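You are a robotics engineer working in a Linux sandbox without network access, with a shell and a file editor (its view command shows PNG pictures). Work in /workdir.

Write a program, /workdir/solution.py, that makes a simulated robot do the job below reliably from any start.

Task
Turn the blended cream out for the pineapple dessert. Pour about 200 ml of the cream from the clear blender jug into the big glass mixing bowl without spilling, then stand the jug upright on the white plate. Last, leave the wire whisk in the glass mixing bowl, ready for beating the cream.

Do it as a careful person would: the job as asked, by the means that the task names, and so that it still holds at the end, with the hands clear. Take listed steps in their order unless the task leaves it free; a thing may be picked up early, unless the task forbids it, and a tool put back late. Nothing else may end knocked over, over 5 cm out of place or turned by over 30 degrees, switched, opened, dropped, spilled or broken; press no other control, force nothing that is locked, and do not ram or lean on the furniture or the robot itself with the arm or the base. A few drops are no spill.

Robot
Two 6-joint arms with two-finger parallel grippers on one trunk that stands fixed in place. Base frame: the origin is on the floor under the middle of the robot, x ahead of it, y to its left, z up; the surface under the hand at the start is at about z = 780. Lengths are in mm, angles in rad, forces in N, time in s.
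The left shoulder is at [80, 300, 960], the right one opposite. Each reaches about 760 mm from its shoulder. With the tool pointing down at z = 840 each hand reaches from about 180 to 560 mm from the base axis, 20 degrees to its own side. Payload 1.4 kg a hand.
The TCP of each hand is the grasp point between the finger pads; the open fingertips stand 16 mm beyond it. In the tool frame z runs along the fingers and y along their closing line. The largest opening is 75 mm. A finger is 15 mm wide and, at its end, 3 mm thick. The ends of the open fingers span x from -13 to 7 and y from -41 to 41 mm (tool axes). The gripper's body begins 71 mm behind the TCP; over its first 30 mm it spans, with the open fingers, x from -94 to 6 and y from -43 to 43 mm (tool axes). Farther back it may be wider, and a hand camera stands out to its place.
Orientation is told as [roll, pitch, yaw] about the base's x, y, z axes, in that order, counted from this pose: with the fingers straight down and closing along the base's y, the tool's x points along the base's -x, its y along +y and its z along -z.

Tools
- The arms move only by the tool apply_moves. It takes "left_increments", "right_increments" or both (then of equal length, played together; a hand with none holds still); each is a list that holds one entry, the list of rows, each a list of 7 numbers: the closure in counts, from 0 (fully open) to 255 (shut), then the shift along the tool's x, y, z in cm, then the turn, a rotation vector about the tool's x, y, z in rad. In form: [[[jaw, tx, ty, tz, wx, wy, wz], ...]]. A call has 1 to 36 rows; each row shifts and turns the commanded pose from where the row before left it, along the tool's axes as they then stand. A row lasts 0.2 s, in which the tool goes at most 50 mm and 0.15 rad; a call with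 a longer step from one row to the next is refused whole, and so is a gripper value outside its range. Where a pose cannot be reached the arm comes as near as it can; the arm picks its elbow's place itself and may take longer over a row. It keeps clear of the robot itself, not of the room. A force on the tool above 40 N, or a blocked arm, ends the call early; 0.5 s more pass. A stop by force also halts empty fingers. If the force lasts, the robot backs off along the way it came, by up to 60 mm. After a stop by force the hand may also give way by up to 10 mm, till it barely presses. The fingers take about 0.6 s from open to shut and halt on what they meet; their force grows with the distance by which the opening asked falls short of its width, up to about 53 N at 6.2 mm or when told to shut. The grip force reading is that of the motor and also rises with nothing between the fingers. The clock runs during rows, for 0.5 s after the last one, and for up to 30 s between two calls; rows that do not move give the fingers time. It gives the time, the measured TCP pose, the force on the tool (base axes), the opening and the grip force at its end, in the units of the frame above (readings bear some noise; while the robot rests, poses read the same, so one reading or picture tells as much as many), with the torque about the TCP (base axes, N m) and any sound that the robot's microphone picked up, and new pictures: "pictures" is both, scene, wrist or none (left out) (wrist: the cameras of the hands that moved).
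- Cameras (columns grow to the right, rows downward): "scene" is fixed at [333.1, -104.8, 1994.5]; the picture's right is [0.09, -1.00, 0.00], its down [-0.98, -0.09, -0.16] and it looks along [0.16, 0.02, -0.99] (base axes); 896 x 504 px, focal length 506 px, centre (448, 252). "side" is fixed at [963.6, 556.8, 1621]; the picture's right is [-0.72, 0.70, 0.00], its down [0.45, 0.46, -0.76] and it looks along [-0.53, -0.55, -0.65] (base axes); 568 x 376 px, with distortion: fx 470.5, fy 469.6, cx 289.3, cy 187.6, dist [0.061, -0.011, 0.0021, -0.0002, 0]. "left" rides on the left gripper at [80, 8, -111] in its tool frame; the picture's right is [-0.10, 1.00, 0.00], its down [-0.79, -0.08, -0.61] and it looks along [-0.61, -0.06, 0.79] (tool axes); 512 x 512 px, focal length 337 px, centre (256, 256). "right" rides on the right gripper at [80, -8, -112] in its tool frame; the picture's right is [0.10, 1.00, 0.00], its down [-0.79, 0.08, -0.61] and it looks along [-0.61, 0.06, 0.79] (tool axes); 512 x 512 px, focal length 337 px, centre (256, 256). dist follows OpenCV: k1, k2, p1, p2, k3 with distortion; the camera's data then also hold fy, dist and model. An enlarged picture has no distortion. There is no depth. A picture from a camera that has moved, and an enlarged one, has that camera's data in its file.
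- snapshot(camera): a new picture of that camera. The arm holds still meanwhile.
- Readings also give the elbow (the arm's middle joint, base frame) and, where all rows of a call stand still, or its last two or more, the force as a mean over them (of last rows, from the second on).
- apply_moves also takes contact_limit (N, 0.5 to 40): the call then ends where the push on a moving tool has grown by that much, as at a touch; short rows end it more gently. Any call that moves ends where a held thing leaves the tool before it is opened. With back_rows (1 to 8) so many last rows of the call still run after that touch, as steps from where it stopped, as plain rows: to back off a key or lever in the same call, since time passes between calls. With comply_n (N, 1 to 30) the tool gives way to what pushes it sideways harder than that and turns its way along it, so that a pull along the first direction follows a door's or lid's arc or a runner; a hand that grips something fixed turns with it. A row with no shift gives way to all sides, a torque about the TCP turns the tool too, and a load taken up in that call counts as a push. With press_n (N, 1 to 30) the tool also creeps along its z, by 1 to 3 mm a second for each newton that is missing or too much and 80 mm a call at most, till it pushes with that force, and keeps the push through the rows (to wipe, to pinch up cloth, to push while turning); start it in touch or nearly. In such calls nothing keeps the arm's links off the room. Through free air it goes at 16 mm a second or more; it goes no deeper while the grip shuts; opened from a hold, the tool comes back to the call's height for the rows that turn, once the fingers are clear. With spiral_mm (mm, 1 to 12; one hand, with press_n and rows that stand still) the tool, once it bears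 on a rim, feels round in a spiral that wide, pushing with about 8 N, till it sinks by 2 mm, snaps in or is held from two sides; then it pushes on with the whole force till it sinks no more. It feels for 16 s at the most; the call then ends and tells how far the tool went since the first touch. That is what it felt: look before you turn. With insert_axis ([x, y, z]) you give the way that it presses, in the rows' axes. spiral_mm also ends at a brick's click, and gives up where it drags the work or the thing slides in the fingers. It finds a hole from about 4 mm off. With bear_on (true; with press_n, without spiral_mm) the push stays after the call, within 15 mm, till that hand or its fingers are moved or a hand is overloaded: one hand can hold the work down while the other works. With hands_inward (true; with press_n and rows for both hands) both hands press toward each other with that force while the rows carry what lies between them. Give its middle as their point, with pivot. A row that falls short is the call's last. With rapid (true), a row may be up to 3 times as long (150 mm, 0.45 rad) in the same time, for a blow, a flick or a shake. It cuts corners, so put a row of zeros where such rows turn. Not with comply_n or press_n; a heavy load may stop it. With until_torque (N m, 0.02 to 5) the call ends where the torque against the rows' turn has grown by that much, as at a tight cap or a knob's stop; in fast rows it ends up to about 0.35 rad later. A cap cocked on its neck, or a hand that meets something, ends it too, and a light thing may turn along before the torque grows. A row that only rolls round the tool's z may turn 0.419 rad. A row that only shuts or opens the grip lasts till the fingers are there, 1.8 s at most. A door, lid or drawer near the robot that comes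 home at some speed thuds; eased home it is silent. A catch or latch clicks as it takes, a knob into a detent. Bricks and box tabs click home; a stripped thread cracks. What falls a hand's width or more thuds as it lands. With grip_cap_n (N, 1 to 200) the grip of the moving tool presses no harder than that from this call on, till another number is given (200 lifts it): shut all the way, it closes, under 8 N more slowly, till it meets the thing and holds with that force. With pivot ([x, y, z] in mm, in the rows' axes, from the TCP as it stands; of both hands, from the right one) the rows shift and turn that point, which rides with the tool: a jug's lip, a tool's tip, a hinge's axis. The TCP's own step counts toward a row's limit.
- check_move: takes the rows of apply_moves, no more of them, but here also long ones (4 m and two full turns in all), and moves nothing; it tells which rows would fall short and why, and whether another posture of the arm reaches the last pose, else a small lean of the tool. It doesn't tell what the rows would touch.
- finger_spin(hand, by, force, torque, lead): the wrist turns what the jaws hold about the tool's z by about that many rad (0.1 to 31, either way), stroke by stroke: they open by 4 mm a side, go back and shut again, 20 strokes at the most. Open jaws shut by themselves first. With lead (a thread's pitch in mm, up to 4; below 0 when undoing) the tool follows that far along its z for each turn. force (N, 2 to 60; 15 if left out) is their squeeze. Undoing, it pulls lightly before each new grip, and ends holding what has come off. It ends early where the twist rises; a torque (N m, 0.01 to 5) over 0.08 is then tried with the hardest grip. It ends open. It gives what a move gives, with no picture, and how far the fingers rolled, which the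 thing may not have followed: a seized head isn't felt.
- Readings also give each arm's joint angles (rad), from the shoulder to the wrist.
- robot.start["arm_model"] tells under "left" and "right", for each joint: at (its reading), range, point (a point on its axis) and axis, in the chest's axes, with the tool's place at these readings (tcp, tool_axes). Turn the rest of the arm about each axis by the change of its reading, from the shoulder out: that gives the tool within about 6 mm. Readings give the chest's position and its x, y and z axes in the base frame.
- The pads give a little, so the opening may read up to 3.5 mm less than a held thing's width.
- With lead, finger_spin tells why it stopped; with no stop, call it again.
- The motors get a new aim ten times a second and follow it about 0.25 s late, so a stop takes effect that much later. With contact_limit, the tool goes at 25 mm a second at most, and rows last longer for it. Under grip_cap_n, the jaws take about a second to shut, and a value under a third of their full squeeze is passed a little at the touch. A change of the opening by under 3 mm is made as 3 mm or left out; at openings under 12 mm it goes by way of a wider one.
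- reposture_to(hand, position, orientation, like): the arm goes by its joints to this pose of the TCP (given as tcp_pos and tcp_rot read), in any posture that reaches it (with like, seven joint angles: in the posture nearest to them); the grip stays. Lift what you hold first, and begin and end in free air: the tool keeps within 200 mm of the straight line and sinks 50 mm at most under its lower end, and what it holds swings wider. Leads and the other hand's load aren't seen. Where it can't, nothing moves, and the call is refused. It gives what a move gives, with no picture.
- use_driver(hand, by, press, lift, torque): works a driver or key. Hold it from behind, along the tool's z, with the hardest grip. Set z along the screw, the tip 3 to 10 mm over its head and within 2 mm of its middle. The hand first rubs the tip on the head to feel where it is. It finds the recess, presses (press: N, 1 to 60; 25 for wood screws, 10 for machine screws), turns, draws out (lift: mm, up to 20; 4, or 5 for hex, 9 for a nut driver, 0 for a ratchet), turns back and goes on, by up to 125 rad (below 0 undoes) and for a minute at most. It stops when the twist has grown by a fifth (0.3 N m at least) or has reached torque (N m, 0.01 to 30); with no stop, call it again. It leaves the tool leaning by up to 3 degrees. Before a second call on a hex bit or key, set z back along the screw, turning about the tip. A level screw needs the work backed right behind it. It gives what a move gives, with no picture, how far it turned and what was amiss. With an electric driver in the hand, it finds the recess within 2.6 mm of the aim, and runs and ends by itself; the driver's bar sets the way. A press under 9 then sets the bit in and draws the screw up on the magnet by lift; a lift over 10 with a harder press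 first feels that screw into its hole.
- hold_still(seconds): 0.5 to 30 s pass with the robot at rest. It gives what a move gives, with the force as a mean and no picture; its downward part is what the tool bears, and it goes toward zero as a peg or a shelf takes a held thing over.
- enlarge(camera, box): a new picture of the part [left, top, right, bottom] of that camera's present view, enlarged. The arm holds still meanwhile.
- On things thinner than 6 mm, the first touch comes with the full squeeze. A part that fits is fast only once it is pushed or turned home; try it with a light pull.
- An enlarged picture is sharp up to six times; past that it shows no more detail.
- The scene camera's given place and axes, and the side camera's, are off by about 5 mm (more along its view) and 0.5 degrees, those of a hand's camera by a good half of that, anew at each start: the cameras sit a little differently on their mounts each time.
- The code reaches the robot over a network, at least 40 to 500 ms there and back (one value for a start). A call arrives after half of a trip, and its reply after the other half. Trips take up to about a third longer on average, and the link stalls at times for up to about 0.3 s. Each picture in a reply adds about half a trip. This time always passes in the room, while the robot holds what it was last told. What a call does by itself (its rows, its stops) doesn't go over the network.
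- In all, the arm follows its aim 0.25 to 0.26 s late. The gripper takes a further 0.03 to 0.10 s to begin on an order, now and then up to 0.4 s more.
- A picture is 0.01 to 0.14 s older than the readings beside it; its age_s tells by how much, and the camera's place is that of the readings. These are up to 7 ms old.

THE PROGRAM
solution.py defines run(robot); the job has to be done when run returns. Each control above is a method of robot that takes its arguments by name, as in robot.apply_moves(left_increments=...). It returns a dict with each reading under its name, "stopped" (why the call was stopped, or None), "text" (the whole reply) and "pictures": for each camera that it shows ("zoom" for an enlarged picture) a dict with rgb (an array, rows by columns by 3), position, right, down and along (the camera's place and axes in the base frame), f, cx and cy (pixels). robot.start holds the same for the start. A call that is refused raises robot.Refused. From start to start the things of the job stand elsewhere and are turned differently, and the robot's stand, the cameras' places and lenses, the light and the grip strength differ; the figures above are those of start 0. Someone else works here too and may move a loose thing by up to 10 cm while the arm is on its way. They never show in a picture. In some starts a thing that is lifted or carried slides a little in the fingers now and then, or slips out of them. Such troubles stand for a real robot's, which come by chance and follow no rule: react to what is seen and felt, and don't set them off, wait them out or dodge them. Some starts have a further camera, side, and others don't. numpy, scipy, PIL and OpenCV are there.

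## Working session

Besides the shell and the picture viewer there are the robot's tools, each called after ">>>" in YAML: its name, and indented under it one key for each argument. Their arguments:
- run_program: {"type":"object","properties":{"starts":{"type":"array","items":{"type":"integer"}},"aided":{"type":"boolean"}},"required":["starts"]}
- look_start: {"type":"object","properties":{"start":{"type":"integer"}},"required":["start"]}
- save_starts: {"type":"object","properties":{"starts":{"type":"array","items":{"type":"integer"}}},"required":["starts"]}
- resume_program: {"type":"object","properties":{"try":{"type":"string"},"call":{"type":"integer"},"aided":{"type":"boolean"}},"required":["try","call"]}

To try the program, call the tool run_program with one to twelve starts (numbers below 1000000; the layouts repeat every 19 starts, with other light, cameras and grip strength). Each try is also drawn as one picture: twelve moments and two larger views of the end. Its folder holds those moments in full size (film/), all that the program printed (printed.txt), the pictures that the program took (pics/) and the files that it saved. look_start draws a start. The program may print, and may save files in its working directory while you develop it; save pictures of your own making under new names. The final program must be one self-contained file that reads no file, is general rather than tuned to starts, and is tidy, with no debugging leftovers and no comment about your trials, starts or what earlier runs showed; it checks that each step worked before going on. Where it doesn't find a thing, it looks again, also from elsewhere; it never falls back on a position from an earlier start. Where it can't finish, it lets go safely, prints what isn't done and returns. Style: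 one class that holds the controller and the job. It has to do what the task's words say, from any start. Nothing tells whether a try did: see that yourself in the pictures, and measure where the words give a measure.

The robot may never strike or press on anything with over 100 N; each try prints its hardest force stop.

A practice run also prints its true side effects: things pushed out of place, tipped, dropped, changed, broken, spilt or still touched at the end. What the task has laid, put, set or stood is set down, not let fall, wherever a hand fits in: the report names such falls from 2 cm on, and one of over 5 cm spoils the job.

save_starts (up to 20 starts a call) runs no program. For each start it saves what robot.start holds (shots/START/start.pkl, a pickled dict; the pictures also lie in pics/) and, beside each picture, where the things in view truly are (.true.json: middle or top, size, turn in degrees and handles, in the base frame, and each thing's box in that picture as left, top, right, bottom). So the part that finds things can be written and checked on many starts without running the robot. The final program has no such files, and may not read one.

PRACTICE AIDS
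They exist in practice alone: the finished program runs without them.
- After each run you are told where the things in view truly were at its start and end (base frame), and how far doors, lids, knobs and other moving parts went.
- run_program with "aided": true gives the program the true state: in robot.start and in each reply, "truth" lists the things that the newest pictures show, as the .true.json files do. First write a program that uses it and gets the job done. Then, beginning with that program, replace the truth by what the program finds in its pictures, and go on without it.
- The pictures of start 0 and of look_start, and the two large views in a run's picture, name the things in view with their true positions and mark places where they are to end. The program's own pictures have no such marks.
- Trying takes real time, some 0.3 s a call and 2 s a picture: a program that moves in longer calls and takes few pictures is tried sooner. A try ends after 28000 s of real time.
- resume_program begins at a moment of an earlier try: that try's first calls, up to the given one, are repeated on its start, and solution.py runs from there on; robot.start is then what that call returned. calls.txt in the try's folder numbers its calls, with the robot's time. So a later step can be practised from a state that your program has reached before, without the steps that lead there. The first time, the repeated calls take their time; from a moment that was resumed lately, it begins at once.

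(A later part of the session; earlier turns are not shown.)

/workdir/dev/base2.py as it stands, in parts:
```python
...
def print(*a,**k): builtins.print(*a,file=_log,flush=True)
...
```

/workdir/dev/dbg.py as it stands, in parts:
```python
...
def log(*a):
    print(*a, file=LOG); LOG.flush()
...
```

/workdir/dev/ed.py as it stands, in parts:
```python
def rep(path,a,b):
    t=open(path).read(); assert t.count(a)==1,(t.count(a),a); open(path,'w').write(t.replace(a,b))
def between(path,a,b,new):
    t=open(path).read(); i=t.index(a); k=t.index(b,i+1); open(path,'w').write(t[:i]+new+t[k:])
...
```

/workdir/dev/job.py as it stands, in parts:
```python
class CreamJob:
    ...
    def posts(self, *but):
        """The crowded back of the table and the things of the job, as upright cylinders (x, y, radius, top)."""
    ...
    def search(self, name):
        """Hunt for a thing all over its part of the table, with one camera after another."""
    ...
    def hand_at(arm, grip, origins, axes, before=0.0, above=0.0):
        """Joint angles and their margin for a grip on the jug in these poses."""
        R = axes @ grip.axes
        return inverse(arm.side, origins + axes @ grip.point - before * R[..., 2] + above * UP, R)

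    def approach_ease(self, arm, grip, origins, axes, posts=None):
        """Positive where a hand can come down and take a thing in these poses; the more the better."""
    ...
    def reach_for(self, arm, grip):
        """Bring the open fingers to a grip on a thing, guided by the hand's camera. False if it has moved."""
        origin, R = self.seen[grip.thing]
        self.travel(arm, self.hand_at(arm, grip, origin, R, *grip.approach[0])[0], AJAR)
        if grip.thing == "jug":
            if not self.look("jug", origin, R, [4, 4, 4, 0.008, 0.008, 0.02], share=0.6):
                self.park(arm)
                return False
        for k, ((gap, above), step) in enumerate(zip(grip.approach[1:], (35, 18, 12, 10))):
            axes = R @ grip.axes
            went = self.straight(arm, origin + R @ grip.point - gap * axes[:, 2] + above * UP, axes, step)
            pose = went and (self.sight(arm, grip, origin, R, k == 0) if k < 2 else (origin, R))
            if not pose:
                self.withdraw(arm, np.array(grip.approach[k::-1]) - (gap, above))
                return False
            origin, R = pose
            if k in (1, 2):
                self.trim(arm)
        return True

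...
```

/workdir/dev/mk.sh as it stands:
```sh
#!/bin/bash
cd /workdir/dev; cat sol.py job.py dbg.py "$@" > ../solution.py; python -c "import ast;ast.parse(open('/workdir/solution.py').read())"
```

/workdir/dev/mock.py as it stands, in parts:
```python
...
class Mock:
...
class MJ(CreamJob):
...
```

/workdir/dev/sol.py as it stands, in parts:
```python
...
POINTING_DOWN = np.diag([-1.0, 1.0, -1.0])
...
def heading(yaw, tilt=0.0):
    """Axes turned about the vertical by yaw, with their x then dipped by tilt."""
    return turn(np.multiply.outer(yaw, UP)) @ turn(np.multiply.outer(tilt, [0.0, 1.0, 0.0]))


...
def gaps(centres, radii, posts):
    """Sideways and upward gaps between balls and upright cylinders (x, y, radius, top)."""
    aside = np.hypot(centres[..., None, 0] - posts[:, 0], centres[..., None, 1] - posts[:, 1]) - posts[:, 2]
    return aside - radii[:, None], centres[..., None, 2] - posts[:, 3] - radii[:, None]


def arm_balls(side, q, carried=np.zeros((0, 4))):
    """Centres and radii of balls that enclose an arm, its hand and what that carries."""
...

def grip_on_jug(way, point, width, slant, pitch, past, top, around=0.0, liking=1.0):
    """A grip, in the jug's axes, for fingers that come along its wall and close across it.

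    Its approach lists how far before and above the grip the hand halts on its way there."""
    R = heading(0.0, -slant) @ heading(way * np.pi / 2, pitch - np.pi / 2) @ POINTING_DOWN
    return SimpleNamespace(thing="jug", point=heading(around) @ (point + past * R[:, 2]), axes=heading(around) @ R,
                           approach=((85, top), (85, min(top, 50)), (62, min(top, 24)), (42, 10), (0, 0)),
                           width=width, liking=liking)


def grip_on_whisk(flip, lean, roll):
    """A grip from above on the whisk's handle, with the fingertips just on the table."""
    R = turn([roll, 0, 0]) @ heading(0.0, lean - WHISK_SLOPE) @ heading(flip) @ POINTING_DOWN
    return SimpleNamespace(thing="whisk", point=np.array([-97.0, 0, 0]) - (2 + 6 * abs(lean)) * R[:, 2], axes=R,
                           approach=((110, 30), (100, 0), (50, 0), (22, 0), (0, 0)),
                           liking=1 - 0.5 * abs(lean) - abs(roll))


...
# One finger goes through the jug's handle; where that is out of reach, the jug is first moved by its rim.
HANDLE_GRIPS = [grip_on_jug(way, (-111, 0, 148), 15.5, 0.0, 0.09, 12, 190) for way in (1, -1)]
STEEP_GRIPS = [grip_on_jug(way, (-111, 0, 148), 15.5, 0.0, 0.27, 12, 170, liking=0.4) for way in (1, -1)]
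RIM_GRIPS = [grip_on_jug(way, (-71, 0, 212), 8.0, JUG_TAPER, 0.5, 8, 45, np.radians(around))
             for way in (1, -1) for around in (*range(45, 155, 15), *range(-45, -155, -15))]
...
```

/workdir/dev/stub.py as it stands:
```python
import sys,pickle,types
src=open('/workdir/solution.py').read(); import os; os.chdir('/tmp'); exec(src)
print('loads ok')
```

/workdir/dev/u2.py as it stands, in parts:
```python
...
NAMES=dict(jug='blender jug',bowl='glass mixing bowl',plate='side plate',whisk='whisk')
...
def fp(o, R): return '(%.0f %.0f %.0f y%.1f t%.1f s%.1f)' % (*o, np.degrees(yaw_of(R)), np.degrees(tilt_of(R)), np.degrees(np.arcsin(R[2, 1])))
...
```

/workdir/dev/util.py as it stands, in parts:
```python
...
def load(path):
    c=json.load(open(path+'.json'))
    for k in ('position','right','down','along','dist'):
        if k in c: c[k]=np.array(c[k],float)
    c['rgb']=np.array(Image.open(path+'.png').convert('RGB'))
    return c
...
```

```bash
cd /workdir; grep -n "^q \|^ *\[4[0-9]\]" runs/038_start46/log.txt | cut -c1-260; tail -8 runs/038_start46/calls.txt | cut -c1-300; python - <<'E'
import pickle
s=pickle.load(open('/workdir/shots/8/start.pkl','rb'))
for j in s['arm_model']['right']['joints'] if 'joints' in s['arm_model']['right'] else [s['arm_model']['right']]: print(j)
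E
```

```text
69:    [40] right at [586. 139. 956.] err [-3.  8. 15.] [ 1.1 -2.5  1.6] lag 19 gap 16.6 F [-7.5, -4.0, 1.6]
70:    [41] fit jug scene (692 79 779 y-22.3 t0.2 s-0.0) 0.324 d [-0.  7. -1.] [-0.   0.2 -3.9]
72:q [ 56.9  95.7 110.6 -25.   61.2 -25.7] [0.569, 0.958, 0.0, 1.105, -0.248, 0.958, -0.257] time: 81.3
92:[45] right at [585. 141. 963.] err [-0. -0.  0.] [ 0.  0. -0.] lag 127 gap 16.6 F [-7.2, -4.6, -3.5]
38 76.6 s apply_moves
39 78.8 s apply_moves
40 81.3 s apply_moves
41 81.4 s enlarge
42 82.5 s enlarge
43 83.0 s enlarge
44 83.3 s snapshot
45 85.9 s apply_moves
{'at': [-0.00524, 0.46583, 0.0, 1.62909, 1.0376, 1.58144, -0.00593], 'range': [[-2.58309, 3.01942], [-1.53589, 2.05949], [0.0, 0.0], [0.03491, 3.05433], [-1.53589, 1.53589], [0.03491, 3.10669], [-2.05949, 2.05949]], 'point': [[60.0, -300.0, -40.9], [80.0, -300.1, 0.0], [80.0, -300.1, 0.0], [198.6, -300.7, 235.9], [440.7, -302.0, 165.2], [480.9, -302.2, 91.6], [441.7, -302.4, 55.9]], 'axis': [[0.0, 0.0, 1.0], [0.0053, 1.0, 0.0], [0.0, 0.0, 0.0], [0.0053, 1.0, 0.0], [0.0053, 1.0, 0.0], [-0.9999, 0.0053, -0.0091], [0.0091, -0.0106, -0.9999]], 'slides': [False, False, False, False, False, False, False], 'tcp': [398.9, -303.8, -75.5], 'tool_axes': [[-1.0, -0.0006, -0.009], [-0.0005, 0.9999, -0.0106], [0.0091, -0.0106, -0.9999]]}
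```

```bash
cd /workdir/dev; cat mp.py; cat mock.py | head -70; cat u2.py | head -30
```

```text
__name__='x'; exec(open('mock.py').read())
part=int(sys.argv[1]); N=int(sys.argv[2]); bad=n=0; g=np.random.default_rng(part+10)
_look=MJ.look
def look(s,name,o,R,*a,**k):
    if sys._getframe(1).f_code.co_name=='take_jug': o,R=o+np.r_[g.normal(0,8,2),0],heading(g.normal(0,.08))@R
    return _look(s,name,o,R,*a,**k)
MJ.look=look
_np=MJ.no_plan
def no_plan(s,r): s.robot.notes.append('NP:'+r[-12:].replace(' ','_')); return _np(s,r)
MJ.no_plan=no_plan
for i in range(part,19,2):
    for _ in range(N):
        c=g.normal(0,9,2); sh={k:np.round(np.r_[c+g.normal(0,7,2),0]) for k in NAMES}
        ok,t=go(i,sh); n+=1; bad+=not ok
        if not ok or 'NP' in t or t.count('take')>3 or '!limit' in t: print(ok,i,sh['jug'][:2],t.split('}')[1][:190],flush=True)
print(bad,'of',n)
exec(open('u2.py').read()); exec(open('job.py').read())
import traceback,os
class Mock:
    class Refused(Exception): pass
    def __init__(s,i,shift=None,cam=None):
        s.start=pickle.load(open('../shots/0/start.pkl','rb')); s.t=0; s.n=0; s.r=dict(s.start); s.notes=[]; s.world={n:truepose(i,n) for n in NAMES}; s.V=275; s.minm=9; s.maxsag=0; s.minc=(999,'')
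        if cam: s.start['pictures']={**{k:s.start['pictures'][k] for k in SIDES},**{k:v for k,v in cam.items() if k!='id'}}
        for n,d in (shift or {}).items(): s.world[n]=(s.world[n][0]+d,s.world[n][1])
        s.cmd={h:(np.array(s.start[h+'_tcp_pos']),Rotation.from_euler('xyz',s.start[h+'_tcp_rot']).as_matrix()@POINTING_DOWN) for h in SIDES}
    def hold_still(s,seconds): s.t+=seconds; s.n+=1; return s.r
    def apply_moves(s,pictures=None,**kw):
        (k,rows),=kw.items(); h=k.split('_')[0]; rows=rows[0]; assert 1<=len(rows)<=36; p,R=s.cmd[h]; arm=s.job.arms[h]
        for r in rows:
            assert np.linalg.norm(r[1:4])<=5 and np.linalg.norm(r[4:])<=.15 and np.isfinite(r).all()
            p,R=p+R@np.array(r[1:4])*10,R@turn(r[4:]); m=inverse(arm.side,p,R)[1]; s.minm=min(s.minm,m)
        s.cmd[h]=p,R; s.t+=.2*len(rows)+.7; s.n+=1; s.r=dict(s.r); s.r['stopped']=None
        a,B=forward(arm.side,arm.aim)[:2]; s.r[h+'_tcp_pos']=a; s.r[h+'_tcp_rot']=Rotation.from_matrix(B@POINTING_DOWN.T).as_euler('xyz'); s.r[h+'_finger_gap']=getattr(s,'width',15) if rows[-1][0]==255 else 40
        return s.r
class MJ(CreamJob):
    def look(s,name,origin,R,*a,**k): s.robot.t+=1; return SimpleNamespace(origin=origin,R=R,score=.4,picture=None)
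    def glimpse(s,name,origin,R,*a,**k): return s.look(name,origin,R)
    def view_jug(s): return [s.locate('jug')]
    def search(s,name): o,R=s.robot.world[name]; return SimpleNamespace(origin=o,R=R,score=.4,picture=None)
    def measure_cream(s,jugs,up=None): return s.robot.V,.5
    def scan(s,name,*a): return s.search(name)
    def in_bowl(s): return np.linalg.norm((s.robot.world['whisk'][0]-s.robot.world['bowl'][0])[:2])<80
    def play(s,arm,path,load=None,jaw=None):
        path=np.array(path); held=[s.hold.nominal.thing] if s.hold else []
        m=np.minimum(path-LOWER,UPPER-path).min()
        if m<.02: s.robot.notes.append(f'!limit{m:.2f}@{sys._getframe(2).f_code.co_name}')
        if sys._getframe(1).f_code.co_name=='travel':
            c=clearance(arm.side,path,s.posts(*held)).min()
            if c<s.robot.minc[0]: s.robot.minc=(round(c),sys._getframe(2).f_code.co_name)
        r=super().play(arm,path,load,jaw)
        s.robot.maxsag=max(s.robot.maxsag,np.linalg.norm(arm.command[0]-forward(arm.side,arm.aim)[0]))
        if s.hold and s.hold.nominal.thing=='jug': s.robot.V=min(s.robot.V,volume_kept(s.hold.pose[4]) if s.hold.pose[4]>1 else 999)
        return r
    def take_jug(s,arm,grip): s.robot.notes.append(f'take{arm.name[0]}'+("+-"[grip is HANDLE_GRIPS[1] or grip is STEEP_GRIPS[1]]+'S'*(grip.liking<1) if grip.width>12 else 'RIM')); s.robot.width=grip.width; super().take_jug(arm,grip)
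    def take_whisk(s): s.robot.width=18; super().take_whisk()
    def set_down(s,g,*a): s.robot.notes.append('down%s(%d,%d,%d)'%('' if s.bearing_ease(s.hold.arm,s.hold.grip,g[:3],heading(g[3]))>-.2 else '!',*g[:2],np.degrees(g[3]))); super().set_down(g,*a)
    def lay_whisk(s,o,R):
        g=s.hold.nominal; s.robot.notes.append(f'whisk{s.hold.arm.name[0]}{[k for k,x in enumerate(WHISK_GRIPS) if x is g][0]}y{np.degrees(yaw_of(R)):.0f}'); s.robot.world['whisk']=o,R; super().lay_whisk(o,R)
def go(i,shift=None,cam=None):
    r=Mock(i,shift,cam); j=MJ(r); r.job=j; t=time.time(); import io,contextlib; b=io.StringIO()
    try:
        with contextlib.redirect_stdout(b): j.run()
        if os.environ.get("SHOW"): print(b.getvalue()[:-90])
    except Exception as e: print(i,"EXC",repr(e),traceback.extract_tb(e.__traceback__)[-1][1:3])
    out=b.getvalue().strip(); ok=out.startswith('The cream')
    return ok,f"{i} {shift or ''} {' '.join(r.notes)} V{r.V:.0f} t{r.t:.0f} n{r.n} m{r.minm:.2f} sag{r.maxsag:.0f} c{r.minc} cpu{time.time()-t:.0f} "+('' if ok else out[:70])
if __name__=='__main__':
    for i in map(int,sys.argv[1:]) if sys.argv[1:] else range(19): print(go(i)[1],flush=True)
exec(open('/workdir/dev/sol.py').read())
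from util import *
import glob,pickle,time,sys
np.set_printoptions(linewidth=200,suppress=True,precision=2)
NAMES=dict(jug='blender jug',bowl='glass mixing bowl',plate='side plate',whisk='whisk')
def truepose(i,name,T=None):
    t=(T or truth(i))[NAMES[name]]; y=np.radians(t['yaw'])
    if name=='jug': return np.array([*t['centre'][:2],780.])+heading(y)@[19.5,0,0],heading(y)
    if name=='whisk': return np.array([*t['centre'][:2],799.7]),heading(y,-.073)
    return np.array([*t['centre'][:2],780.]),np.eye(3)
def draw(c,o,R,M,s=1,im=None,col=(255,0,0)):
    im=cv2.resize(c['rgb'],None,fx=s,fy=s,interpolation=cv2.INTER_CUBIC) if im is None else im
    u,v,_=trace(c,M,o[None],R[None])
    for a,b in zip(u[0],v[0]):
        if abs(a)<3000 and abs(b)<3000: cv2.circle(im,(int(((a+.5)*s-.5)*16),int(((b+.5)*s-.5)*16)),16,col,-1,cv2.LINE_AA,4)
    return im
def pic(path,near,outline=None):
    c=load(path.replace('.png','')); c['maps']=line_maps(c,near,np.arange(4.)[:,None]*np.ones(10) if outline is None else outline); return c
def fp(o, R): return '(%.0f %.0f %.0f y%.1f t%.1f s%.1f)' % (*o, np.degrees(yaw_of(R)), np.degrees(tilt_of(R)), np.degrees(np.arcsin(R[2, 1])))
rng=np.random.default_rng(0)
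def runfits(run):
    """fits logged in a run, each with its picture path"""
    F=pickle.load(open(f'/workdir/runs/{run}/fits.pkl','rb')); P=[p for p in sorted(glob.glob(f'/workdir/runs/{run}/pics/*.png')) if not p.split('/')[-1].startswith('000')]
    return F,P
def fitpics(run):
    """(fit tuple, picture path) for each logged fit"""
    F,P=runfits(run); C=[json.load(open(p[:-4]+'.json')) for p in P]; out=[]; k=0
    for f in F:
        for j in range(k,len(P)):
            c=C[j]
```

```bash
cd /workdir/runs; for d in 033_* 035_* 036_* 037_*; do [ -f $d/log.txt ] && python - "$d" <<'E'
import sys,re
d=sys.argv[1]; L=open(d+'/log.txt').read().split('\n')
for i,l in enumerate(L):
    if 'take_jug ' in l and '->' not in l:
        g=l.split('take_jug')[1].strip()
        for j in range(i,min(i+30,len(L))):
            if 'reach_for -> True' in L[j]:
                e=[re.search(r'err (\[.*?\])',x).group(1) for x in L[i:j] if ' err ' in x][-3:]
                gap=re.search(r'gap (\S+)',L[j+1]).group(1)
                f=re.search(r' d (.*)',L[j+2]); 
                print(d[:14],g.replace('_GRIPS',''),*[re.sub(r'[. ]+',' ',x) for x in e],gap,re.sub(r' +',' ',f.group(1)) if f else ''); break
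E
done
```

```text
033_start23 right HANDLE1 [-3 -1 -2 ] [-1 -1 1 ] [ 1 -0 5 ] 15.0 [ 0. -1. -4.] [-0.2 1.1 -0. ]
033_start32 right HANDLE1 [-3 -1 1 ] [-1 1 1 ] [-0 0 5 ] 15.3 [ 0. -1. -1.] [0.2 0.6 0.1]
033_start39 right HANDLE0 [ 0 -2 7 ] [-3 -1 -2 ] [-1 -1 -1 ] 15.2 [-0. -1. -1.] [-0.1 0.9 -1.3]
033_start40 left HANDLE1 [ 1 3 -1 ] [-1 1 4 ] [-1 -0 4 ] 15.5 [ 0. 0. -0.] [-0.3 0.1 0.6]
033_start40 right HANDLE1 [-2 3 6 ] [-3 -2 -3 ] [0 2 3 ] 16.6 [ 2. -0. 0.] [-0.1 1.3 8.8]
033_start40 left HANDLE1 [-2 2 -0 ] [-0 1 2 ] [-1 -1 1 ] 15.5 [-2. -2. 1.] [0.1 1.6 2.1]
033_start41 left HANDLE1 [2 2 8 ] [ 0 -0 1 ] [-3 1 -3 ] 15.7 [-1. -2. 2.] [-0.9 1.9 1.1]
033_start41 right HANDLE1 [-2 -3 -0 ] [-2 2 1 ] [ 3 -3 10 ] 16.6 [-2. -6. 1.] [0.4 1. 8.4]
033_start41 left HANDLE1 [-3 0 3 ] [-1 2 -2 ] [-0 -1 6 ] 15.5 [ 1. -0. 2.] [0.1 1.8 0.9]
033_start47 right HANDLE1 [-4 0 2 ] [-2 1 1 ] [ 1 -1 5 ] 15.2 [ 0. 0. -7.] [0.4 1. 0.4]
033_start47 left HANDLE1 [-3 0 3 ] [-0 0 2 ] [-1 -1 3 ] 14.8 [ 3. 1. -7.] [0. 1.6 1.3]
033_start48 left HANDLE0 [-3 1 0 ] [-0 2 1 ] [ 1 -0 3 ] 15.4 [2. 7. 3.] [0.6 0.9 0.4]
033_start48 left HANDLE0 [-4 2 -0 ] [-0 -0 1 ] [1 0 3 ] 15.4 [-0. 2. 3.] [0.6 0.5 1.8]
033_start48 left HANDLE0 [-2 4 -0 ] [-1 0 0 ] [1 0 6 ] 15.8 [0. 6. 2.] [ 0.5 0.8 -1.1]
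033_start48 left HANDLE0 [-2 2 -0 ] [-0 1 -0 ] [-0 0 5 ] 15.6 [1. 7. 3.] [0.6 0.2 2.4]
033_start48 left HANDLE0 [-3 1 -2 ] [-0 2 0 ] [ 1 -0 6 ] 15.6 [1. 8. 3.] [0.4 0.7 5. ]
033_start48 left HANDLE0 [-1 2 1 ] [-2 -1 4 ] [1 5 1 ] 15.8 [-2. 9. 4.] [ 0.8 0.6 -3.4]
033_start48 left HANDLE0 [-4 4 2 ] [-1 1 3 ] [ 1 0 -0 ] 15.2 [-2. -1. 6.] [ 0.1 0.8 -0.2]
033_start50 right HANDLE0 [-2 -3 2 ] [-1 -1 -0 ] [-1 3 7 ] 15.7 [-0. 3. 2.] [-0.6 0.2 -2.3]
033_start50 left HANDLE0 [-3 0 2 ] [-0 -0 1 ] [3 4 9 ] 16.6 [0. 4. 2.] [-0.4 -0. -7.6]
035_start1003 right HANDLE1 [-1 -2 3 ] [-2 -2 -2 ] [ 1 -3 6 ] 16.6 [ 1. -2. -7.] [0.3 1.4 3.2]
035_start1003 left HANDLE1 [-4 0 -0 ] [ 0 2 -1 ] [-1 -2 4 ] 15.2 [-1. -0. -7.] [-0. 1.1 1.1]
035_start1007 right HANDLE0 [ 2 -1 7 ] [-4 -2 -5 ] [-0 0 3 ] 15.9 [ 0. 1. -2.] [-0. -0.2 -0.3]
035_start1007 left HANDLE0 [-3 1 1 ] [-1 0 -2 ] [ 1 -2 6 ] 15.6 [0. 0. 1.] [ 0.1 0.7 -0.7]
035_start1012 right HANDLE0 [-5 2 2 ] [-0 -0 2 ] [-1 3 6 ] 15.9 [ 4. -3. -1.] [-1. 0.1 -1. ]
035_start1012 left HANDLE0 [-0 0 5 ] [-3 1 -4 ] [-1 0 4 ] 15.3 [ 1. 0. -2.] [-0.1 0.5 -0.6]
035_start1017 left HANDLE0 [ 0 -0 3 ] [-3 2 -3 ] [1 0 3 ] 15.1 [ 3. -2. -2.] [ 1.2 0.3 -0.5]
035_start48 left HANDLE0 [-3 0 1 ] [-0 2 1 ] [1 1 3 ] 15.4 [ 4. -1. 3.] [-0.7 0.1 -3. ]
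035_start52 right HANDLE1 [-4 0 4 ] [0 0 5 ] [ 0 -1 2 ] 15.3 [ 1. -0. -7.] [-0. 0.8 1.1]
035_start52 right HANDLE1 [-4 -1 1 ] [-1 -0 -0 ] [1 1 4 ] 15.3 [-1. -0. -9.] [-0.1 0.5 0.7]
036_start1000 right HANDLE0 [-2 -2 2 ] [-0 -1 1 ] [-0 2 5 ] 16.1 [-2. 2. 0.] [-0.8 0.6 -3.7]
036_start1000 left HANDLE0 [-4 1 1 ] [-1 1 -1 ] [-1 -1 3 ] 15.3 [ 6. -3. 0.] [-0.4 -0.1 0.6]
036_start1002 right HANDLE1 [-3 -0 6 ] [-1 0 -0 ] [ 1 -3 5 ] 15.9 [-3. -4. 1.] [0.4 1.5 3. ]
036_start1002 left HANDLE1 [-1 2 3 ] [-2 -2 4 ] [-0 -1 3 ] 15.3 [ 2. -1. 2.] [ 0.3 1.2 -0.2]
037_start1001 right HANDLE1 [-4 -1 3 ] [-1 1 1 ] [ 3 -2 6 ] 15.6 [-0. -0. 1.] [0.8 0.6 2.1]
037_start1004 left HANDLE0 [-3 -1 3 ] [-1 -0 -1 ] [ 1 -1 5 ] 15.4 [0. 1. 2.] [ 0.2 1.2 -0.5]
037_start1004 right HANDLE0 [-3 1 6 ] [-2 -2 -1 ] [-3 5 4 ] 15.8 [ 4. -1. -0.] [-0.4 0.3 0.3]
037_start1004 left HANDLE0 [-3 -0 -1 ] [-1 -1 -1 ] [2 3 6 ] 15.4 [2. 3. 2.] [ 0. 1.8 -4.3]
037_start1005 left HANDLE0 [-3 1 0 ] [-1 -3 2 ] [0 1 2 ] 15.5 [ 4. -1. -0.] [-0.7 0.7 -0.6]
037_start1005 right HANDLE0 [-3 0 2 ] [-1 -0 1 ] [-1 5 6 ] 15.2 [ 3. 0. -0.] [-0.8 0.8 -0.6]
037_start1005 left HANDLE0 [-0 -3 6 ] [-1 -0 -0 ] [-4 2 -4 ] 16.5 [ 3. -1. 2.] [-0.6 1.3 -7.8]
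037_start1014 left RIM4 [-2 1 -2 ] 8.6 [ 1. -0. 1.] [ 1.1 0.6 -1.3]
037_start1014 right HANDLE1 [-3 -1 1 ] [-1 0 1 ] [0 0 5 ] 15.8 [ 1. -3. 1.] [ 0. 1.1 -0.3]
037_start1014 left HANDLE1 [-2 -2 1 ] [-1 2 -0 ] [-4 -6 9 ] 15.5 [-0. -4. 1.] [-0.4 2. 3.2]
037_start1015 right STEEP0 [-1 -2 6 ] [-2 -2 -0 ] [-3 8 19 ] 16.3 [ 2. 5. -1.] [-0. -0.1 -4. ]
037_start1015 left HANDLE0 [ 0 -2 6 ] [-3 0 -3 ] [-3 2 2 ] 15.2 [ 1. -1. 2.] [ 0.3 0.9 -3.3]
037_start46 right STEEP0 [ 0 -3 7 ] [-2 -1 -1 ] [-3 7 16 ] 16.6 [ 4. 6. -2.] [-0. 0.5 -3. ]
037_start52 right HANDLE1 [-4 1 4 ] [-1 -0 1 ] [1 1 5 ] 15.5 [-0. -0. 0.] [-0.1 0.3 -0.4]
037_start52 right HANDLE1 [-4 0 1 ] [-1 0 0 ] [ 1 -1 5 ] 15.6 [ 0. -2. 1.] [-0.2 0.4 0.8]
037_start52 right HANDLE1 [-4 -0 2 ] [-2 1 1 ] [ 1 -0 3 ] 15.3 [-0. -1. 1.] [-0.2 0.7 -1.2]
037_start52 left HANDLE1 [-1 2 5 ] [-2 -3 2 ] [-0 -2 4 ] 15.3 [ 1. -2. 2.] [-0.2 0.9 -0.9]
037_start58 right STEEP0 [ 1 -1 -2 ] [-1 -1 6 ] [-2 -3 -1 ] 16.0 [-3. -1. 0.] [-0.4 1.2 -3.3]Traceback (most recent call last):
  File "<stdin>", line 9, in <module>
AttributeError: 'NoneType' object has no attribute 'group'
Traceback (most recent call last):
  File "<stdin>", line 9, in <module>
AttributeError: 'NoneType' object has no attribute 'group'
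Traceback (most recent call last):
  File "<stdin>", line 9, in <module>
AttributeError: 'NoneType' object has no attribute 'group'
```

```bash
cd /workdir/dev; cat > t20.py <<'E'
__name__='x'; exec(open('mock.py').read())
for i in (8,1):
    r=Mock(i); j=MJ(r); r.job=j
    for n in NAMES: j.seen[n]=r.world[n]
    j.back=max(700,j.seen['jug'][0][0]+50); o,R=j.seen['jug']; print(i,fp(o,R),{k:v[0][:2] for k,v in j.seen.items()})
    for arm in j.arms.values():
      for pitch,z,top in ((0.09,148,190),(.15,148,180),(.2,148,175),(.27,148,170)):
        for way in (1,-1):
            g=grip_on_jug(way,(-111,0,z),15.5,0,pitch,12,top); e=j.approach_ease(arm,g,o,R)
            if e>-1.2:
                rows=[]
                for b,a in g.approach:
                    q,m=j.hand_at(arm,g,o,R,b,a); G=np.maximum(*gaps(*arm_balls(arm.side,q),j.posts('jug'))); k=np.unravel_index(G.argmin(),G.shape)
                    rows.append('m%.2f r%.0f b%d p%d'%(m,G.min(),*k))
                print(' ',arm.name,way,pitch,'%.2f'%e,' | '.join(rows))
E
python t20.py
```

```text
8 (689 70 780 y-19.0 t-0.0 s0.0) {'jug': array([689.44,  69.65]), 'bowl': array([ 620., -170.]), 'plate': array([502., 357.]), 'whisk': array([447.,   8.])}
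  right 1 0.09 0.11 m0.56 r159 b17 p2 | m0.69 r19 b17 p2 | m0.73 r9 b17 p2 | m0.75 r21 b17 p2 | m0.59 r51 b17 p2
  right 1 0.15 0.03 m0.49 r161 b17 p2 | m0.71 r31 b17 p2 | m0.74 r7 b17 p2 | m0.77 r18 b17 p2 | m0.55 r48 b17 p2
  right 1 0.2 0.17 m0.41 r166 b17 p2 | m0.72 r41 b17 p2 | m0.75 r10 b17 p2 | m0.73 r17 b17 p2 | m0.51 r45 b17 p2
  right 1 0.27 0.35 m0.28 r175 b17 p2 | m0.74 r55 b17 p2 | m0.71 r23 b17 p2 | m0.64 r15 b17 p2 | m0.44 r42 b17 p2
1 (643 -44 780 y-5.0 t-0.0 s0.0) {'jug': array([643.43, -43.7 ]), 'bowl': array([ 563., -398.]), 'plate': array([494., 236.]), 'whisk': array([446., -65.])}
  left -1 0.09 -0.05 m0.11 r165 b17 p0 | m0.11 r100 b17 p3 | m0.15 r72 b17 p3 | m0.18 r56 b17 p3 | m0.26 r52 b18 p11
  left -1 0.15 -0.55 m0.01 r162 b17 p0 | m0.16 r108 b17 p11 | m0.19 r82 b17 p3 | m0.22 r65 b17 p3 | m0.28 r53 b17 p3
  left -1 0.2 -1.05 m-0.09 r160 b17 p0 | m0.20 r110 b17 p11 | m0.23 r91 b17 p3 | m0.26 r73 b17 p3 | m0.32 r55 b17 p3
  right 1 0.09 0.14 m0.15 r159 b17 p2 | m0.15 r44 b17 p2 | m0.19 r65 b17 p5 | m0.23 r52 b17 p4 | m0.31 r55 b17 p6
  right 1 0.15 0.35 m0.19 r161 b17 p2 | m0.19 r41 b17 p2 | m0.23 r62 b17 p2 | m0.26 r59 b17 p5 | m0.34 r55 b17 p5
  right 1 0.2 0.56 m0.23 r166 b17 p2 | m0.23 r41 b17 p2 | m0.27 r60 b17 p2 | m0.30 r66 b17 p5 | m0.37 r54 b17 p5
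  right 1 0.27 0.43 m0.21 r175 b17 p2 | m0.30 r55 b17 p2 | m0.32 r57 b17 p2 | m0.35 r75 b17 p6 | m0.41 r56 b17 p5
```

```bash
cd /workdir/runs; for d in 033_start40 033_start41 033_start50 037_start1005 035_start1003; do echo == $d; grep -B9 -A2 "reach_for -> True" $d/log.txt | awk '{a[NR]=$0} /gap 16.[56]/{for(i=NR-9;i<=NR+1;i++) w[i]=1} END{for(i=1;i<=NR;i++) if(w[i]) print a[i]}' | sed 's/  */ /g; s/ F \[.*//' | cut -c1-130 | grep -v reach_for; done; cat ../dev/t9.py
```

```text
== 033_start40
 [54] fit jug f1159 (635 39 779 y73.2 t0.5 s-0.1) 0.417 d [-1. 0. -1.] [-0.1 0.5 -0.2]
 [55] right at [533. -46. 991.] err [-1. 0. 7.] [ 0.4 -0.4 0.2] lag 7 gap 40.0
 [56] fit near jug f337 (625 47 770 y81.4 t1.3 s1.8) 0.290 d [ 4. 11. -10.] [1.7 1.5 8. ]
 [56] fit near jug f337 (625 47 770 y81.4 t1.3 s1.8) 0.296 d [-0. -0. 0.] [ 0. 0. -0.]
 [57] right at [563. -49. 957.] err [-2. 3. 6.] [ 0.6 -0.6 -0.1] lag 7 gap 40.0
 [58] fit near jug f337 (627 46 770 y81.8 t1.3 s1.0) 0.273 d [-1. -2. -0.] [-0.9 -0.1 0.4]
 [59] right at [582. -59. 931.] err [-3. -2. -3.] [-0.4 0.8 -0.2] lag 4 gap 40.0
 [60] right at [627. -61. 922.] err [0. 2. 3.] [ 0.6 -0.9 -0.1] lag 7 gap 40.0
 [61] right at [628. -61. 924.] err [1. 2. 5.] [ 1.9 -1.4 -0.3] lag 8 gap 16.6
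 [62] fit jug f1159 (636 41 780 y82.2 t1.3 s0.0) 0.394 d [ 2. -0. 0.] [-0.1 1.3 8.8]
== 033_start41
 [58] fit jug f1417 (576 23 780 y88.8 t0.8 s0.3) 0.478 d [-1. 0. 0.] [ 0.3 0.8 -0.3]
 [59] right at [503. -86. 991.] err [ 1. -0. 7.] [ 0.3 -0.4 0.1] lag 7 gap 40.0
 [60] fit near jug f337 (583 56 804 y88.9 t-4.3 s-2.4) 0.265 d [33. -6. 24.] [-2.4 -4.3 -0.1]
 [60] fit near jug f337 (583 57 804 y88.9 t-4.3 s-2.4) 0.274 d [ 0. -0. 0.] [ 0. -0. -0.]
 [61] right at [523. -68. 969.] err [-2. -3. -0.] [-0.5 0.3 0. ] lag 4 gap 40.0
 [62] fit near jug f337 (580 57 803 y89.1 t-4.6 s-2.2) 0.200 d [ 0. 3. -1.] [ 0.3 -0.3 0.2]
 [63] right at [540. -64. 955.] err [-2. 2. 1.] [-0.3 -0.1 -0.2] lag 4 gap 40.0
 [64] right at [588. -68. 951.] err [ 3. -3. 10.] [ 1.7 -1.4 -0.8] lag 12 gap 39.8
 [65] right at [588. -69. 951.] err [ 4. -3. 10.] [ 2.6 -1.4 -1.2] lag 11 gap 16.6
 [66] fit jug f1417 (582 22 781 y97.5 t1.0 s0.5) 0.437 d [-2. -6. 1.] [0.4 1. 8.4]
== 033_start50
 [97] fit jug f1518 (598 -120 781 y-99.3 t-0.6 s-0.2) 0.494 d [ 0. -0. 1.] [-0.2 -0.6 -0. ]
 [98] left at [545. 1. 993.] err [ 1. -1. 9.] [-0.2 -0.4 -0.1] lag 9 gap 40.0
 [99] fit near jug f337 (598 -129 793 y-100.4 t-2.9 s0.7) 0.331 d [ 9. 1. 13.] [ 0.7 -2.9 -1.2]
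 [99] fit near jug f337 (598 -129 792 y-100.4 t-2.9 s0.8) 0.332 d [ 0. -0. -0.] [ 0. -0. 0.1]
 [100] left at [565. -2. 964.] err [-3. 0. 2.] [0.5 0.1 0.2] lag 4 gap 40.0
 [101] fit near jug f337 (597 -124 791 y-100.2 t-3.0 s1.1) 0.269 d [-4. -2. -1.] [ 0.3 -0. 0.1]
 [102] left at [586. -2. 946.] err [-0. -0. 1.] [ 0.3 0.3 -0.1] lag 3 gap 40.0
 [103] left at [630. -5. 942.] err [3. 4. 9.] [-1.3 -1.7 0.8] lag 12 gap 40.0
 [104] left at [630. -6. 943.] err [ 3. 3. 11.] [-2.6 -1.7 0.7] lag 13 gap 16.6
 [105] fit jug f1518 (602 -121 782 y-106.9 t-0.1 s-0.4) 0.375 d [0. 4. 2.] [-0.4 -0. -7.6]
== 037_start1005
 [156] fit jug side (553 141 779 y-47.1 t-0.3 s-0.0) 0.362 d [ 1. 1. -1.] [-0. -0.3 0.1]
 [157] left at [424. 172. 989.] err [ 0. -1. 5.] [-0.8 0. -0.4] lag 5 gap 39.6
 [158] fit near jug left (544 134 777 y-54.3 t2.9 s0.4) 0.301 d [ 0. -11. -3.] [ 0.5 2.9 -7.2]
 [158] fit near jug left (543 133 776 y-55.1 t3.1 s0.4) 0.306 d [-0. -1. -0.] [ 0.1 0.2 -0.7]
 [159] left at [442. 186. 964.] err [-0. -3. 6.] [-0.6 -1. 0.2] lag 7 gap 39.6
 [160] fit near jug left (542 135 775 y-54.8 t2.9 s0.5) 0.284 d [-2. 0. -1.] [ 0.1 -0.2 0.2]
 [161] left at [456. 202. 941.] err [-1. -0. -0.] [ 0.3 0.3 -0.2] lag 5 gap 39.6
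 [162] left at [487. 228. 923.] err [-4. 2. -4.] [ 0.3 0.6 -0.1] lag 5 gap 39.6
 [163] left at [492. 224. 928.] err [ 0. -2. 1.] [-1.5 -1.4 -0.5] lag 6 gap 16.5
 [164] fit jug scene (553 139 782 y-54.9 t1.2 s-0.7) 0.464 d [ 3. -1. 2.] [-0.6 1.3 -7.8]
== 035_start1003
 [31] fit jug f1611 (564 8 771 y112.3 t0.3 s0.3) 0.474 d [ 0. -0. -9.] [ 0.3 0.3 -0.1]
 [32] right at [ 540. -124. 991.] err [ 1. -1. 6.] [ 0.1 -0.1 -0.4] lag 6 gap 40.0
 [33] fit near jug f337 (548 24 792 y112.4 t-0.7 s-2.2) 0.263 d [21. 8. 12.] [-2.2 -0.7 0.1]
 [33] fit near jug f337 (547 25 793 y113.3 t-1.0 s-1.9) 0.269 d [1. 0. 1.] [ 0.3 -0.3 0.9]
 [34] right at [ 541. -103. 968.] err [-1. -2. 3.] [-0.4 0.3 0. ] lag 3 gap 40.0
 [35] fit near jug f337 (546 24 792 y113.2 t-1.1 s-2.3) 0.238 d [-0. 2. -1.] [-0.4 -0.1 -0.1]
 [36] right at [556. -97. 948.] err [-2. -2. -2.] [-0.3 0.4 0.2] lag 4 gap 40.0
 [37] right at [598. -81. 943.] err [ 1. -3. 6.] [ 0.7 -1.3 -0.9] lag 9 gap 40.0
 [38] right at [598. -79. 945.] err [ 1. -0. 8.] [ 2.7 -0.9 -0.7] lag 10 gap 16.6
 [39] fit jug f1611 (565 9 773 y115.5 t1.4 s0.4) 0.432 d [ 1. -2. -7.] [0.3 1.4 3.2]
exec(open('u2.py').read())
run=sys.argv[1]; calls=list(map(int,sys.argv[2:])); ims=[]
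for f,p in fitpics(run):
    if f[0] in calls:
        c=load(p[:-4]); im=draw(c,f[5],f[6],THINGS[f[1]].outline,640/c['rgb'].shape[1]); ims.append(im[:640]); print(f[0],p,fp(f[5],f[6]),f[7])
W=np.zeros((640*((len(ims)+2)//3),640*min(3,len(ims)),3),np.uint8)
for k,im in enumerate(ims): W[k//3*640:k//3*640+im.shape[0],k%3*640:k%3*640+640]=im
cv2.imwrite('/tmp/a.png',W[...,::-1])
```

```bash
cd /workdir/dev; python - <<'E'
from ed import *
between(S,'def grip_on_jug(','def grip_on_whisk','''def grip_on_jug(way, point, width, slant, pitch, past, heights, around=0.0, liking=1.0):
    """A grip, in the jug's axes, for fingers that come along its wall and close across it.

    Its approach lists how far before and above the grip the hand halts on its way there."""
    R = heading(0.0, -slant) @ heading(way * np.pi / 2, pitch - np.pi / 2) @ POINTING_DOWN
    return SimpleNamespace(thing="jug", point=heading(around) @ (point + past * R[:, 2]), axes=heading(around) @ R,
                           approach=(*zip((85, 85, 62, 42), heights), (20, 1), (0, 0)), width=width, liking=liking)


''')
rep(S,'grip_on_jug(way, (-111, 0, 148), 15.5, 0.0, 0.09, 12, 190)','grip_on_jug(way, (-111, 0, 146), 15.5, 0.0, 0.09, 12, (190, 52, 26, 10))')
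rep(S,'grip_on_jug(way, (-111, 0, 148), 15.5, 0.0, 0.27, 12, 170, liking=0.4)','grip_on_jug(way, (-111, 0, 146), 15.5, 0.0, 0.15, 12, (180, 66, 44, 20), liking=0.4)')
rep(S,'0.5, 8, 45, np.radians','0.5, 8, (45, 45, 24, 10), np.radians')
rep(J,'(35, 18, 12, 10))):','(35, 18, 12, 10, 10))):')
rep(J,'if k in (1, 2):\n','if k and gap:\n')
E
cat ed.py; grep -n "def grip_on_whisk" sol.py; sed -i 's/for pitch,z,top in .*/for pitch,z,top in ((0.09,146,(190,52,26,10)),(0.09,146,(190,66,44,20)),(.15,146,(180,66,44,20))):/' t20.py; python t20.py
```

```text
def rep(path,a,b):
    t=open(path).read(); assert t.count(a)==1,(t.count(a),a); open(path,'w').write(t.replace(a,b))
def between(path,a,b,new):
    t=open(path).read(); i=t.index(a); k=t.index(b,i+1); open(path,'w').write(t[:i]+new+t[k:])
S,J='/workdir/dev/sol.py','/workdir/dev/job.py'
444:def grip_on_whisk(flip, lean, roll):
8 (689 70 780 y-19.0 t-0.0 s0.0) {'jug': array([689.44,  69.65]), 'bowl': array([ 620., -170.]), 'plate': array([502., 357.]), 'whisk': array([447.,   8.])}
  right 1 0.09 0.11 m0.57 r157 b17 p2 | m0.69 r19 b17 p2 | m0.73 r9 b17 p2 | m0.75 r21 b17 p2 | m0.71 r36 b17 p2 | m0.59 r51 b17 p2
  right 1 0.09 0.12 m0.57 r157 b17 p2 | m0.69 r33 b17 p2 | m0.73 r9 b17 p2 | m0.75 r21 b17 p2 | m0.71 r36 b17 p2 | m0.59 r51 b17 p2
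  right 1 0.15 0.49 m0.50 r159 b17 p2 | m0.71 r45 b17 p2 | m0.74 r19 b17 p2 | m0.77 r18 b17 p2 | m0.67 r33 b17 p2 | m0.55 r48 b17 p2
1 (643 -44 780 y-5.0 t-0.0 s0.0) {'jug': array([643.43, -43.7 ]), 'bowl': array([ 563., -398.]), 'plate': array([494., 236.]), 'whisk': array([446., -65.])}
  left -1 0.09 -0.05 m0.11 r163 b17 p0 | m0.11 r100 b17 p3 | m0.15 r72 b17 p3 | m0.18 r54 b17 p3 | m0.22 r43 b17 p3 | m0.26 r52 b18 p11
  left -1 0.09 -0.05 m0.11 r163 b17 p0 | m0.11 r106 b17 p11 | m0.15 r89 b17 p11 | m0.18 r64 b17 p3 | m0.22 r43 b17 p3 | m0.26 r52 b18 p11
  left -1 0.15 -0.50 m0.02 r161 b17 p0 | m0.16 r108 b17 p11 | m0.19 r92 b17 p11 | m0.22 r73 b17 p3 | m0.25 r51 b17 p3 | m0.28 r52 b18 p11
  right 1 0.09 0.14 m0.15 r157 b17 p2 | m0.15 r44 b17 p2 | m0.19 r65 b17 p5 | m0.23 r52 b17 p4 | m0.27 r52 b17 p5 | m0.31 r55 b17 p6
  right 1 0.09 0.14 m0.15 r157 b17 p2 | m0.15 r44 b17 p2 | m0.19 r66 b17 p2 | m0.23 r58 b17 p5 | m0.27 r52 b17 p5 | m0.31 r55 b17 p6
  right 1 0.15 0.35 m0.19 r159 b17 p2 | m0.19 r45 b17 p2 | m0.23 r62 b17 p2 | m0.26 r67 b17 p5 | m0.30 r52 b17 p5 | m0.34 r55 b17 p5
```

```bash
cd /workdir/dev; cat f3.py; ./mk.sh f3.py; python stub.py; timeout 500 python mock.py 1 8 14 3 | cut -c1-200
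```

```text
_ach=CreamJob.achieve
def achieve(self,step):
    r=_ach(self,step); checkpoint(self,step.__name__); return r
CreamJob.achieve=achieve
@guarded
def run(robot):
    j=begin(robot); j.run()
    if not j.hold:
        global PORTION; PORTION=0
        v=j.measure_standing(); log('FINAL keep',j.keep,'wedge',j.volume,'upright',v); print('poured', j.keep+200-v)
    import resource; log('PEAK MB',resource.getrusage(0).ru_maxrss//1024)
loads ok
1  taker+ down(494,236,20) whiskr2y77 V73 t208 n62 m0.09 sag68 c(65, 'carry_whisk') cpu1 
8  taker+S down!(575,175,-50) takel+ down(502,357,-105) whiskr2y-67 V73 t253 n78 m0.09 sag49 c(26, 'carry_whisk') cpu2 
14  taker- down(600,0,70) takel- down(556,293,110) whiskr18y-90 V73 t262 n80 m0.09 sag69 c(23, 'carry_whisk') cpu2 
3  takel- down(575,75,100) taker- down(575,25,70) takel- down(533,309,105) whiskr5y112 V73 t312 n97 m0.09 sag65 c(74, 'park') cpu5 
```

>>> run_program:
  starts: [46,58,65,41,50,1015]

```text
start 46: the program ran to its end; ended at 541 s after 284 calls; force stops 0; side effects: none; picture: runs/039_start46/film.png
truly, at the start (base frame, mm): blender jug middle [671.0, 76.0, 891.0], turned -19.0 degrees; glass mixing bowl middle [620.0, -170.0, 830.0], turned -90.0 degrees; side plate middle [502.0, 357.0, 790.0], turned 161.0 degrees; whisk middle [447.0, 8.0, 807.0], turned 83.0 degrees; teaspoon middle [792.0, 274.0, 834.0], turned -75.0 degrees; small black cup middle [798.0, 245.0, 808.0], turned -90.0 degrees; drinking glass middle [808.0, -140.0, 826.0], turned -90.0 degrees; filler cap middle [765.0, 550.0, 801.0], turned -70.0 degrees
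truly, at the end (base frame, mm): blender jug middle [508.0, 379.0, 897.0], turned -103.0 degrees; glass mixing bowl middle [620.0, -170.0, 830.0], turned -90.0 degrees; side plate middle [502.0, 357.0, 790.0], turned 161.0 degrees; whisk middle [655.0, 55.0, 795.0], turned -17.0 degrees
truly, parts that move: blender speed dial turns from 0 (shut) to 135 (open) degrees: 0 at the start, 0 to 0 on the way, 0 at the end; pulse button slides from 0 (shut) to 3 (open) mm: -0 at the start, -0 to -0 on the way, -0 at the end; jug safety pin slides from 0 (shut) to 5 (open) mm: -0 at the start, -0 to -0 on the way, -0 at the end
Stopped because the whisk has been moved. Not done: leaving the whisk in the bowl, checking that the jug still stands on the plate.
poured 195.0

start 58: the program ran to its end; ended at 363 s after 167 calls; force stops 0; side effects: none; picture: runs/039_start58/film.png
truly, at the start (base frame, mm): blender jug middle [624.0, -42.0, 891.0], turned -5.0 degrees; glass mixing bowl middle [563.0, -398.0, 830.0], turned -176.0 degrees; side plate middle [494.0, 236.0, 790.0], turned -89.0 degrees; whisk middle [446.0, -65.0, 807.0], turned 89.0 degrees; filler cap middle [765.0, 450.0, 801.0], turned -70.0 degrees; blender lid middle [765.0, 450.0, 792.0], turned -70.0 degrees; drinking glass middle [808.0, -240.0, 826.0], turned -90.0 degrees; teaspoon middle [792.0, 174.0, 834.0], turned -75.0 degrees; small black cup middle [798.0, 145.0, 808.0], turned -90.0 degrees
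truly, at the end (base frame, mm): blender jug middle [487.0, 249.0, 897.0], turned -53.0 degrees; glass mixing bowl middle [563.0, -398.0, 830.0], turned -176.0 degrees; side plate middle [494.0, 236.0, 790.0], turned -89.0 degrees; whisk middle [570.0, -346.0, 868.0], turned -100.0 degrees
truly, parts that move: blender speed dial turns from 0 (shut) to 135 (open) degrees: 0 at the start, 0 to 0 on the way, 0 at the end; pulse button slides from 0 (shut) to 3 (open) mm: -0 at the start, -0 to -0 on the way, -0 at the end; jug safety pin slides from 0 (shut) to 5 (open) mm: -0 at the start, -0 to -0 on the way, -0 at the end
The cream is poured, the jug stands on the plate and the whisk lies in the bowl.
poured 202.0

start 65: the program ran to its end; ended at 548 s after 217 calls; force stops 0; side effects: none; picture: runs/039_start65/film.png
truly, at the start (base frame, mm): blender jug middle [671.0, 76.0, 891.0], turned -19.0 degrees; glass mixing bowl middle [620.0, -170.0, 830.0], turned -90.0 degrees; side plate middle [502.0, 357.0, 790.0], turned 161.0 degrees; whisk middle [447.0, 8.0, 807.0], turned 83.0 degrees; teaspoon middle [792.0, 274.0, 834.0], turned -75.0 degrees; small black cup middle [798.0, 245.0, 808.0], turned -90.0 degrees; drinking glass middle [808.0, -140.0, 826.0], turned -90.0 degrees; filler cap middle [765.0, 550.0, 801.0], turned -70.0 degrees
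truly, at the end (base frame, mm): blender jug middle [671.0, 76.0, 891.0], turned -19.0 degrees; glass mixing bowl middle [620.0, -170.0, 830.0], turned -90.0 degrees; side plate middle [502.0, 357.0, 790.0], turned 161.0 degrees; whisk middle [447.0, 8.0, 807.0], turned 83.0 degrees
truly, parts that move: blender speed dial turns from 0 (shut) to 135 (open) degrees: 0 at the start, 0 to 0 on the way, 0 at the end; pulse button slides from 0 (shut) to 3 (open) mm: -0 at the start, -0 to -0 on the way, -0 at the end; jug safety pin slides from 0 (shut) to 5 (open) mm: -0 at the start, -0 to -0 on the way, -0 at the end
Stopped because the jug was not where the hand went for it. Not done: pouring the cream, standing the jug on the plate, leaving the whisk in the bowl, checking that the jug still stands on the plate.
poured 0.0

start 41: the program ran to its end; ended at 417 s after 202 calls; force stops 0; side effects: none; picture: runs/039_start41/film.png
truly, at the start (base frame, mm): blender jug middle [618.0, -21.0, 891.0], turned -1.0 degrees; glass mixing bowl middle [627.0, -265.0, 830.0], turned -2.0 degrees; side plate middle [533.0, 309.0, 790.0], turned -178.0 degrees; whisk middle [441.0, -139.0, 807.0], turned -98.0 degrees; filler cap middle [765.0, 450.0, 801.0], turned -70.0 degrees; blender lid middle [765.0, 450.0, 792.0], turned -70.0 degrees; drinking glass middle [808.0, -240.0, 826.0], turned -90.0 degrees; teaspoon middle [792.0, 174.0, 834.0], turned -75.0 degrees; small black cup middle [798.0, 145.0, 808.0], turned -90.0 degrees
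truly, at the end (base frame, mm): blender jug middle [539.0, 283.0, 897.0], turned 106.0 degrees; glass mixing bowl middle [627.0, -265.0, 830.0], turned -2.0 degrees; side plate middle [533.0, 309.0, 790.0], turned -178.0 degrees; whisk middle [641.0, -315.0, 869.0], turned 99.0 degrees
truly, parts that move: blender speed dial turns from 0 (shut) to 135 (open) degrees: 0 at the start, 0 to 0 on the way, 0 at the end; pulse button slides from 0 (shut) to 3 (open) mm: -0 at the start, -0 to -0 on the way, -0 at the end
The cream is poured, the jug stands on the plate and the whisk lies in the bowl.
poured 194.0

start 50: the program ran to its end; ended at 387 s after 176 calls; force stops 0; side effects: none; picture: runs/039_start50/film.png
truly, at the start (base frame, mm): blender jug middle [644.0, 4.0, 891.0], turned -48.0 degrees; glass mixing bowl middle [632.0, -338.0, 830.0], turned -93.0 degrees; side plate middle [588.0, 282.0, 790.0], turned -88.0 degrees; whisk middle [460.0, -30.0, 807.0], turned -90.0 degrees; teaspoon middle [792.0, 224.0, 834.0], turned -75.0 degrees; small black cup middle [798.0, 195.0, 808.0], turned -90.0 degrees; filler cap middle [765.0, 500.0, 801.0], turned -70.0 degrees; blender lid middle [765.0, 500.0, 792.0], turned -70.0 degrees; drinking glass middle [808.0, -190.0, 826.0], turned -90.0 degrees
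truly, at the end (base frame, mm): blender jug middle [605.0, 300.0, 897.0], turned -128.0 degrees; glass mixing bowl middle [632.0, -338.0, 830.0], turned -93.0 degrees; side plate middle [588.0, 282.0, 790.0], turned -88.0 degrees; whisk middle [645.0, -387.0, 870.0], turned 94.0 degrees
truly, parts that move: blender speed dial turns from 0 (shut) to 135 (open) degrees: 0 at the start, 0 to 0 on the way, 0 at the end; pulse button slides from 0 (shut) to 3 (open) mm: -0 at the start, -0 to -0 on the way, -0 at the end
The cream is poured, the jug stands on the plate and the whisk lies in the bowl.
poured 199.0

start 1015: the program ran to its end; ended at 535 s after 258 calls; force stops 1, the hardest at 40 N; side effects: jug tipped; spilled 71 ml or g; side plate is still touched; something was spilt; picture: runs/039_start1015/film.png
truly, at the start (base frame, mm): blender jug middle [671.0, 76.0, 891.0], turned -19.0 degrees; glass mixing bowl middle [620.0, -170.0, 830.0], turned -90.0 degrees; side plate middle [502.0, 357.0, 790.0], turned 161.0 degrees; whisk middle [447.0, 8.0, 807.0], turned 83.0 degrees; teaspoon middle [792.0, 274.0, 834.0], turned -75.0 degrees; small black cup middle [798.0, 245.0, 808.0], turned -90.0 degrees; drinking glass middle [808.0, -140.0, 826.0], turned -90.0 degrees
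truly, at the end (base frame, mm): blender jug middle [667.0, 435.0, 835.0], turned 25.0 degrees; glass mixing bowl middle [620.0, -170.0, 830.0], turned -90.0 degrees; side plate middle [502.0, 354.0, 790.0], turned 151.0 degrees; whisk middle [447.0, 8.0, 807.0], turned 83.0 degrees; filler cap middle [778.0, 560.0, 801.0], turned -70.0 degrees; blender lid middle [778.0, 560.0, 792.0], turned -70.0 degrees; teaspoon middle [792.0, 274.0, 834.0], turned -75.0 degrees; small black cup middle [798.0, 245.0, 808.0], turned -90.0 degrees; serving spoon middle [810.0, 662.0, 791.0], turned 1.0 degrees; silicone spatula middle [805.0, 722.0, 786.0], turned -2.0 degrees; pineapple piece middle [909.0, 338.0, 814.0], turned 32.0 degrees; pineapple piece middle [899.0, 313.0, 814.0], turned 79.0 degrees; pineapple piece middle [905.0, 301.0, 797.0], turned 75.0 degrees; pineapple piece middle [917.0, 318.0, 814.0], turned 66.0 degrees; pineapple piece middle [908.0, 301.0, 806.0], turned 66.0 degrees; pineapple piece middle [927.0, 337.0, 821.0], turned -87.0 degrees
truly, parts that move: blender speed dial turns from 0 (shut) to 135 (open) degrees: 0 at the start, 0 to 0 on the way, 0 at the end; pulse button slides from 0 (shut) to 3 (open) mm: -0 at the start, -0 to -0 on the way, -0 at the end; jug safety pin slides from 0 (shut) to 5 (open) mm: -0 at the start, -0 to -0 on the way, -0 at the end
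Stopped because the jug is nowhere to be seen. Not done: standing the jug on the plate, leaving the whisk in the bowl, checking that the jug still stands on the plate.
EXC
```

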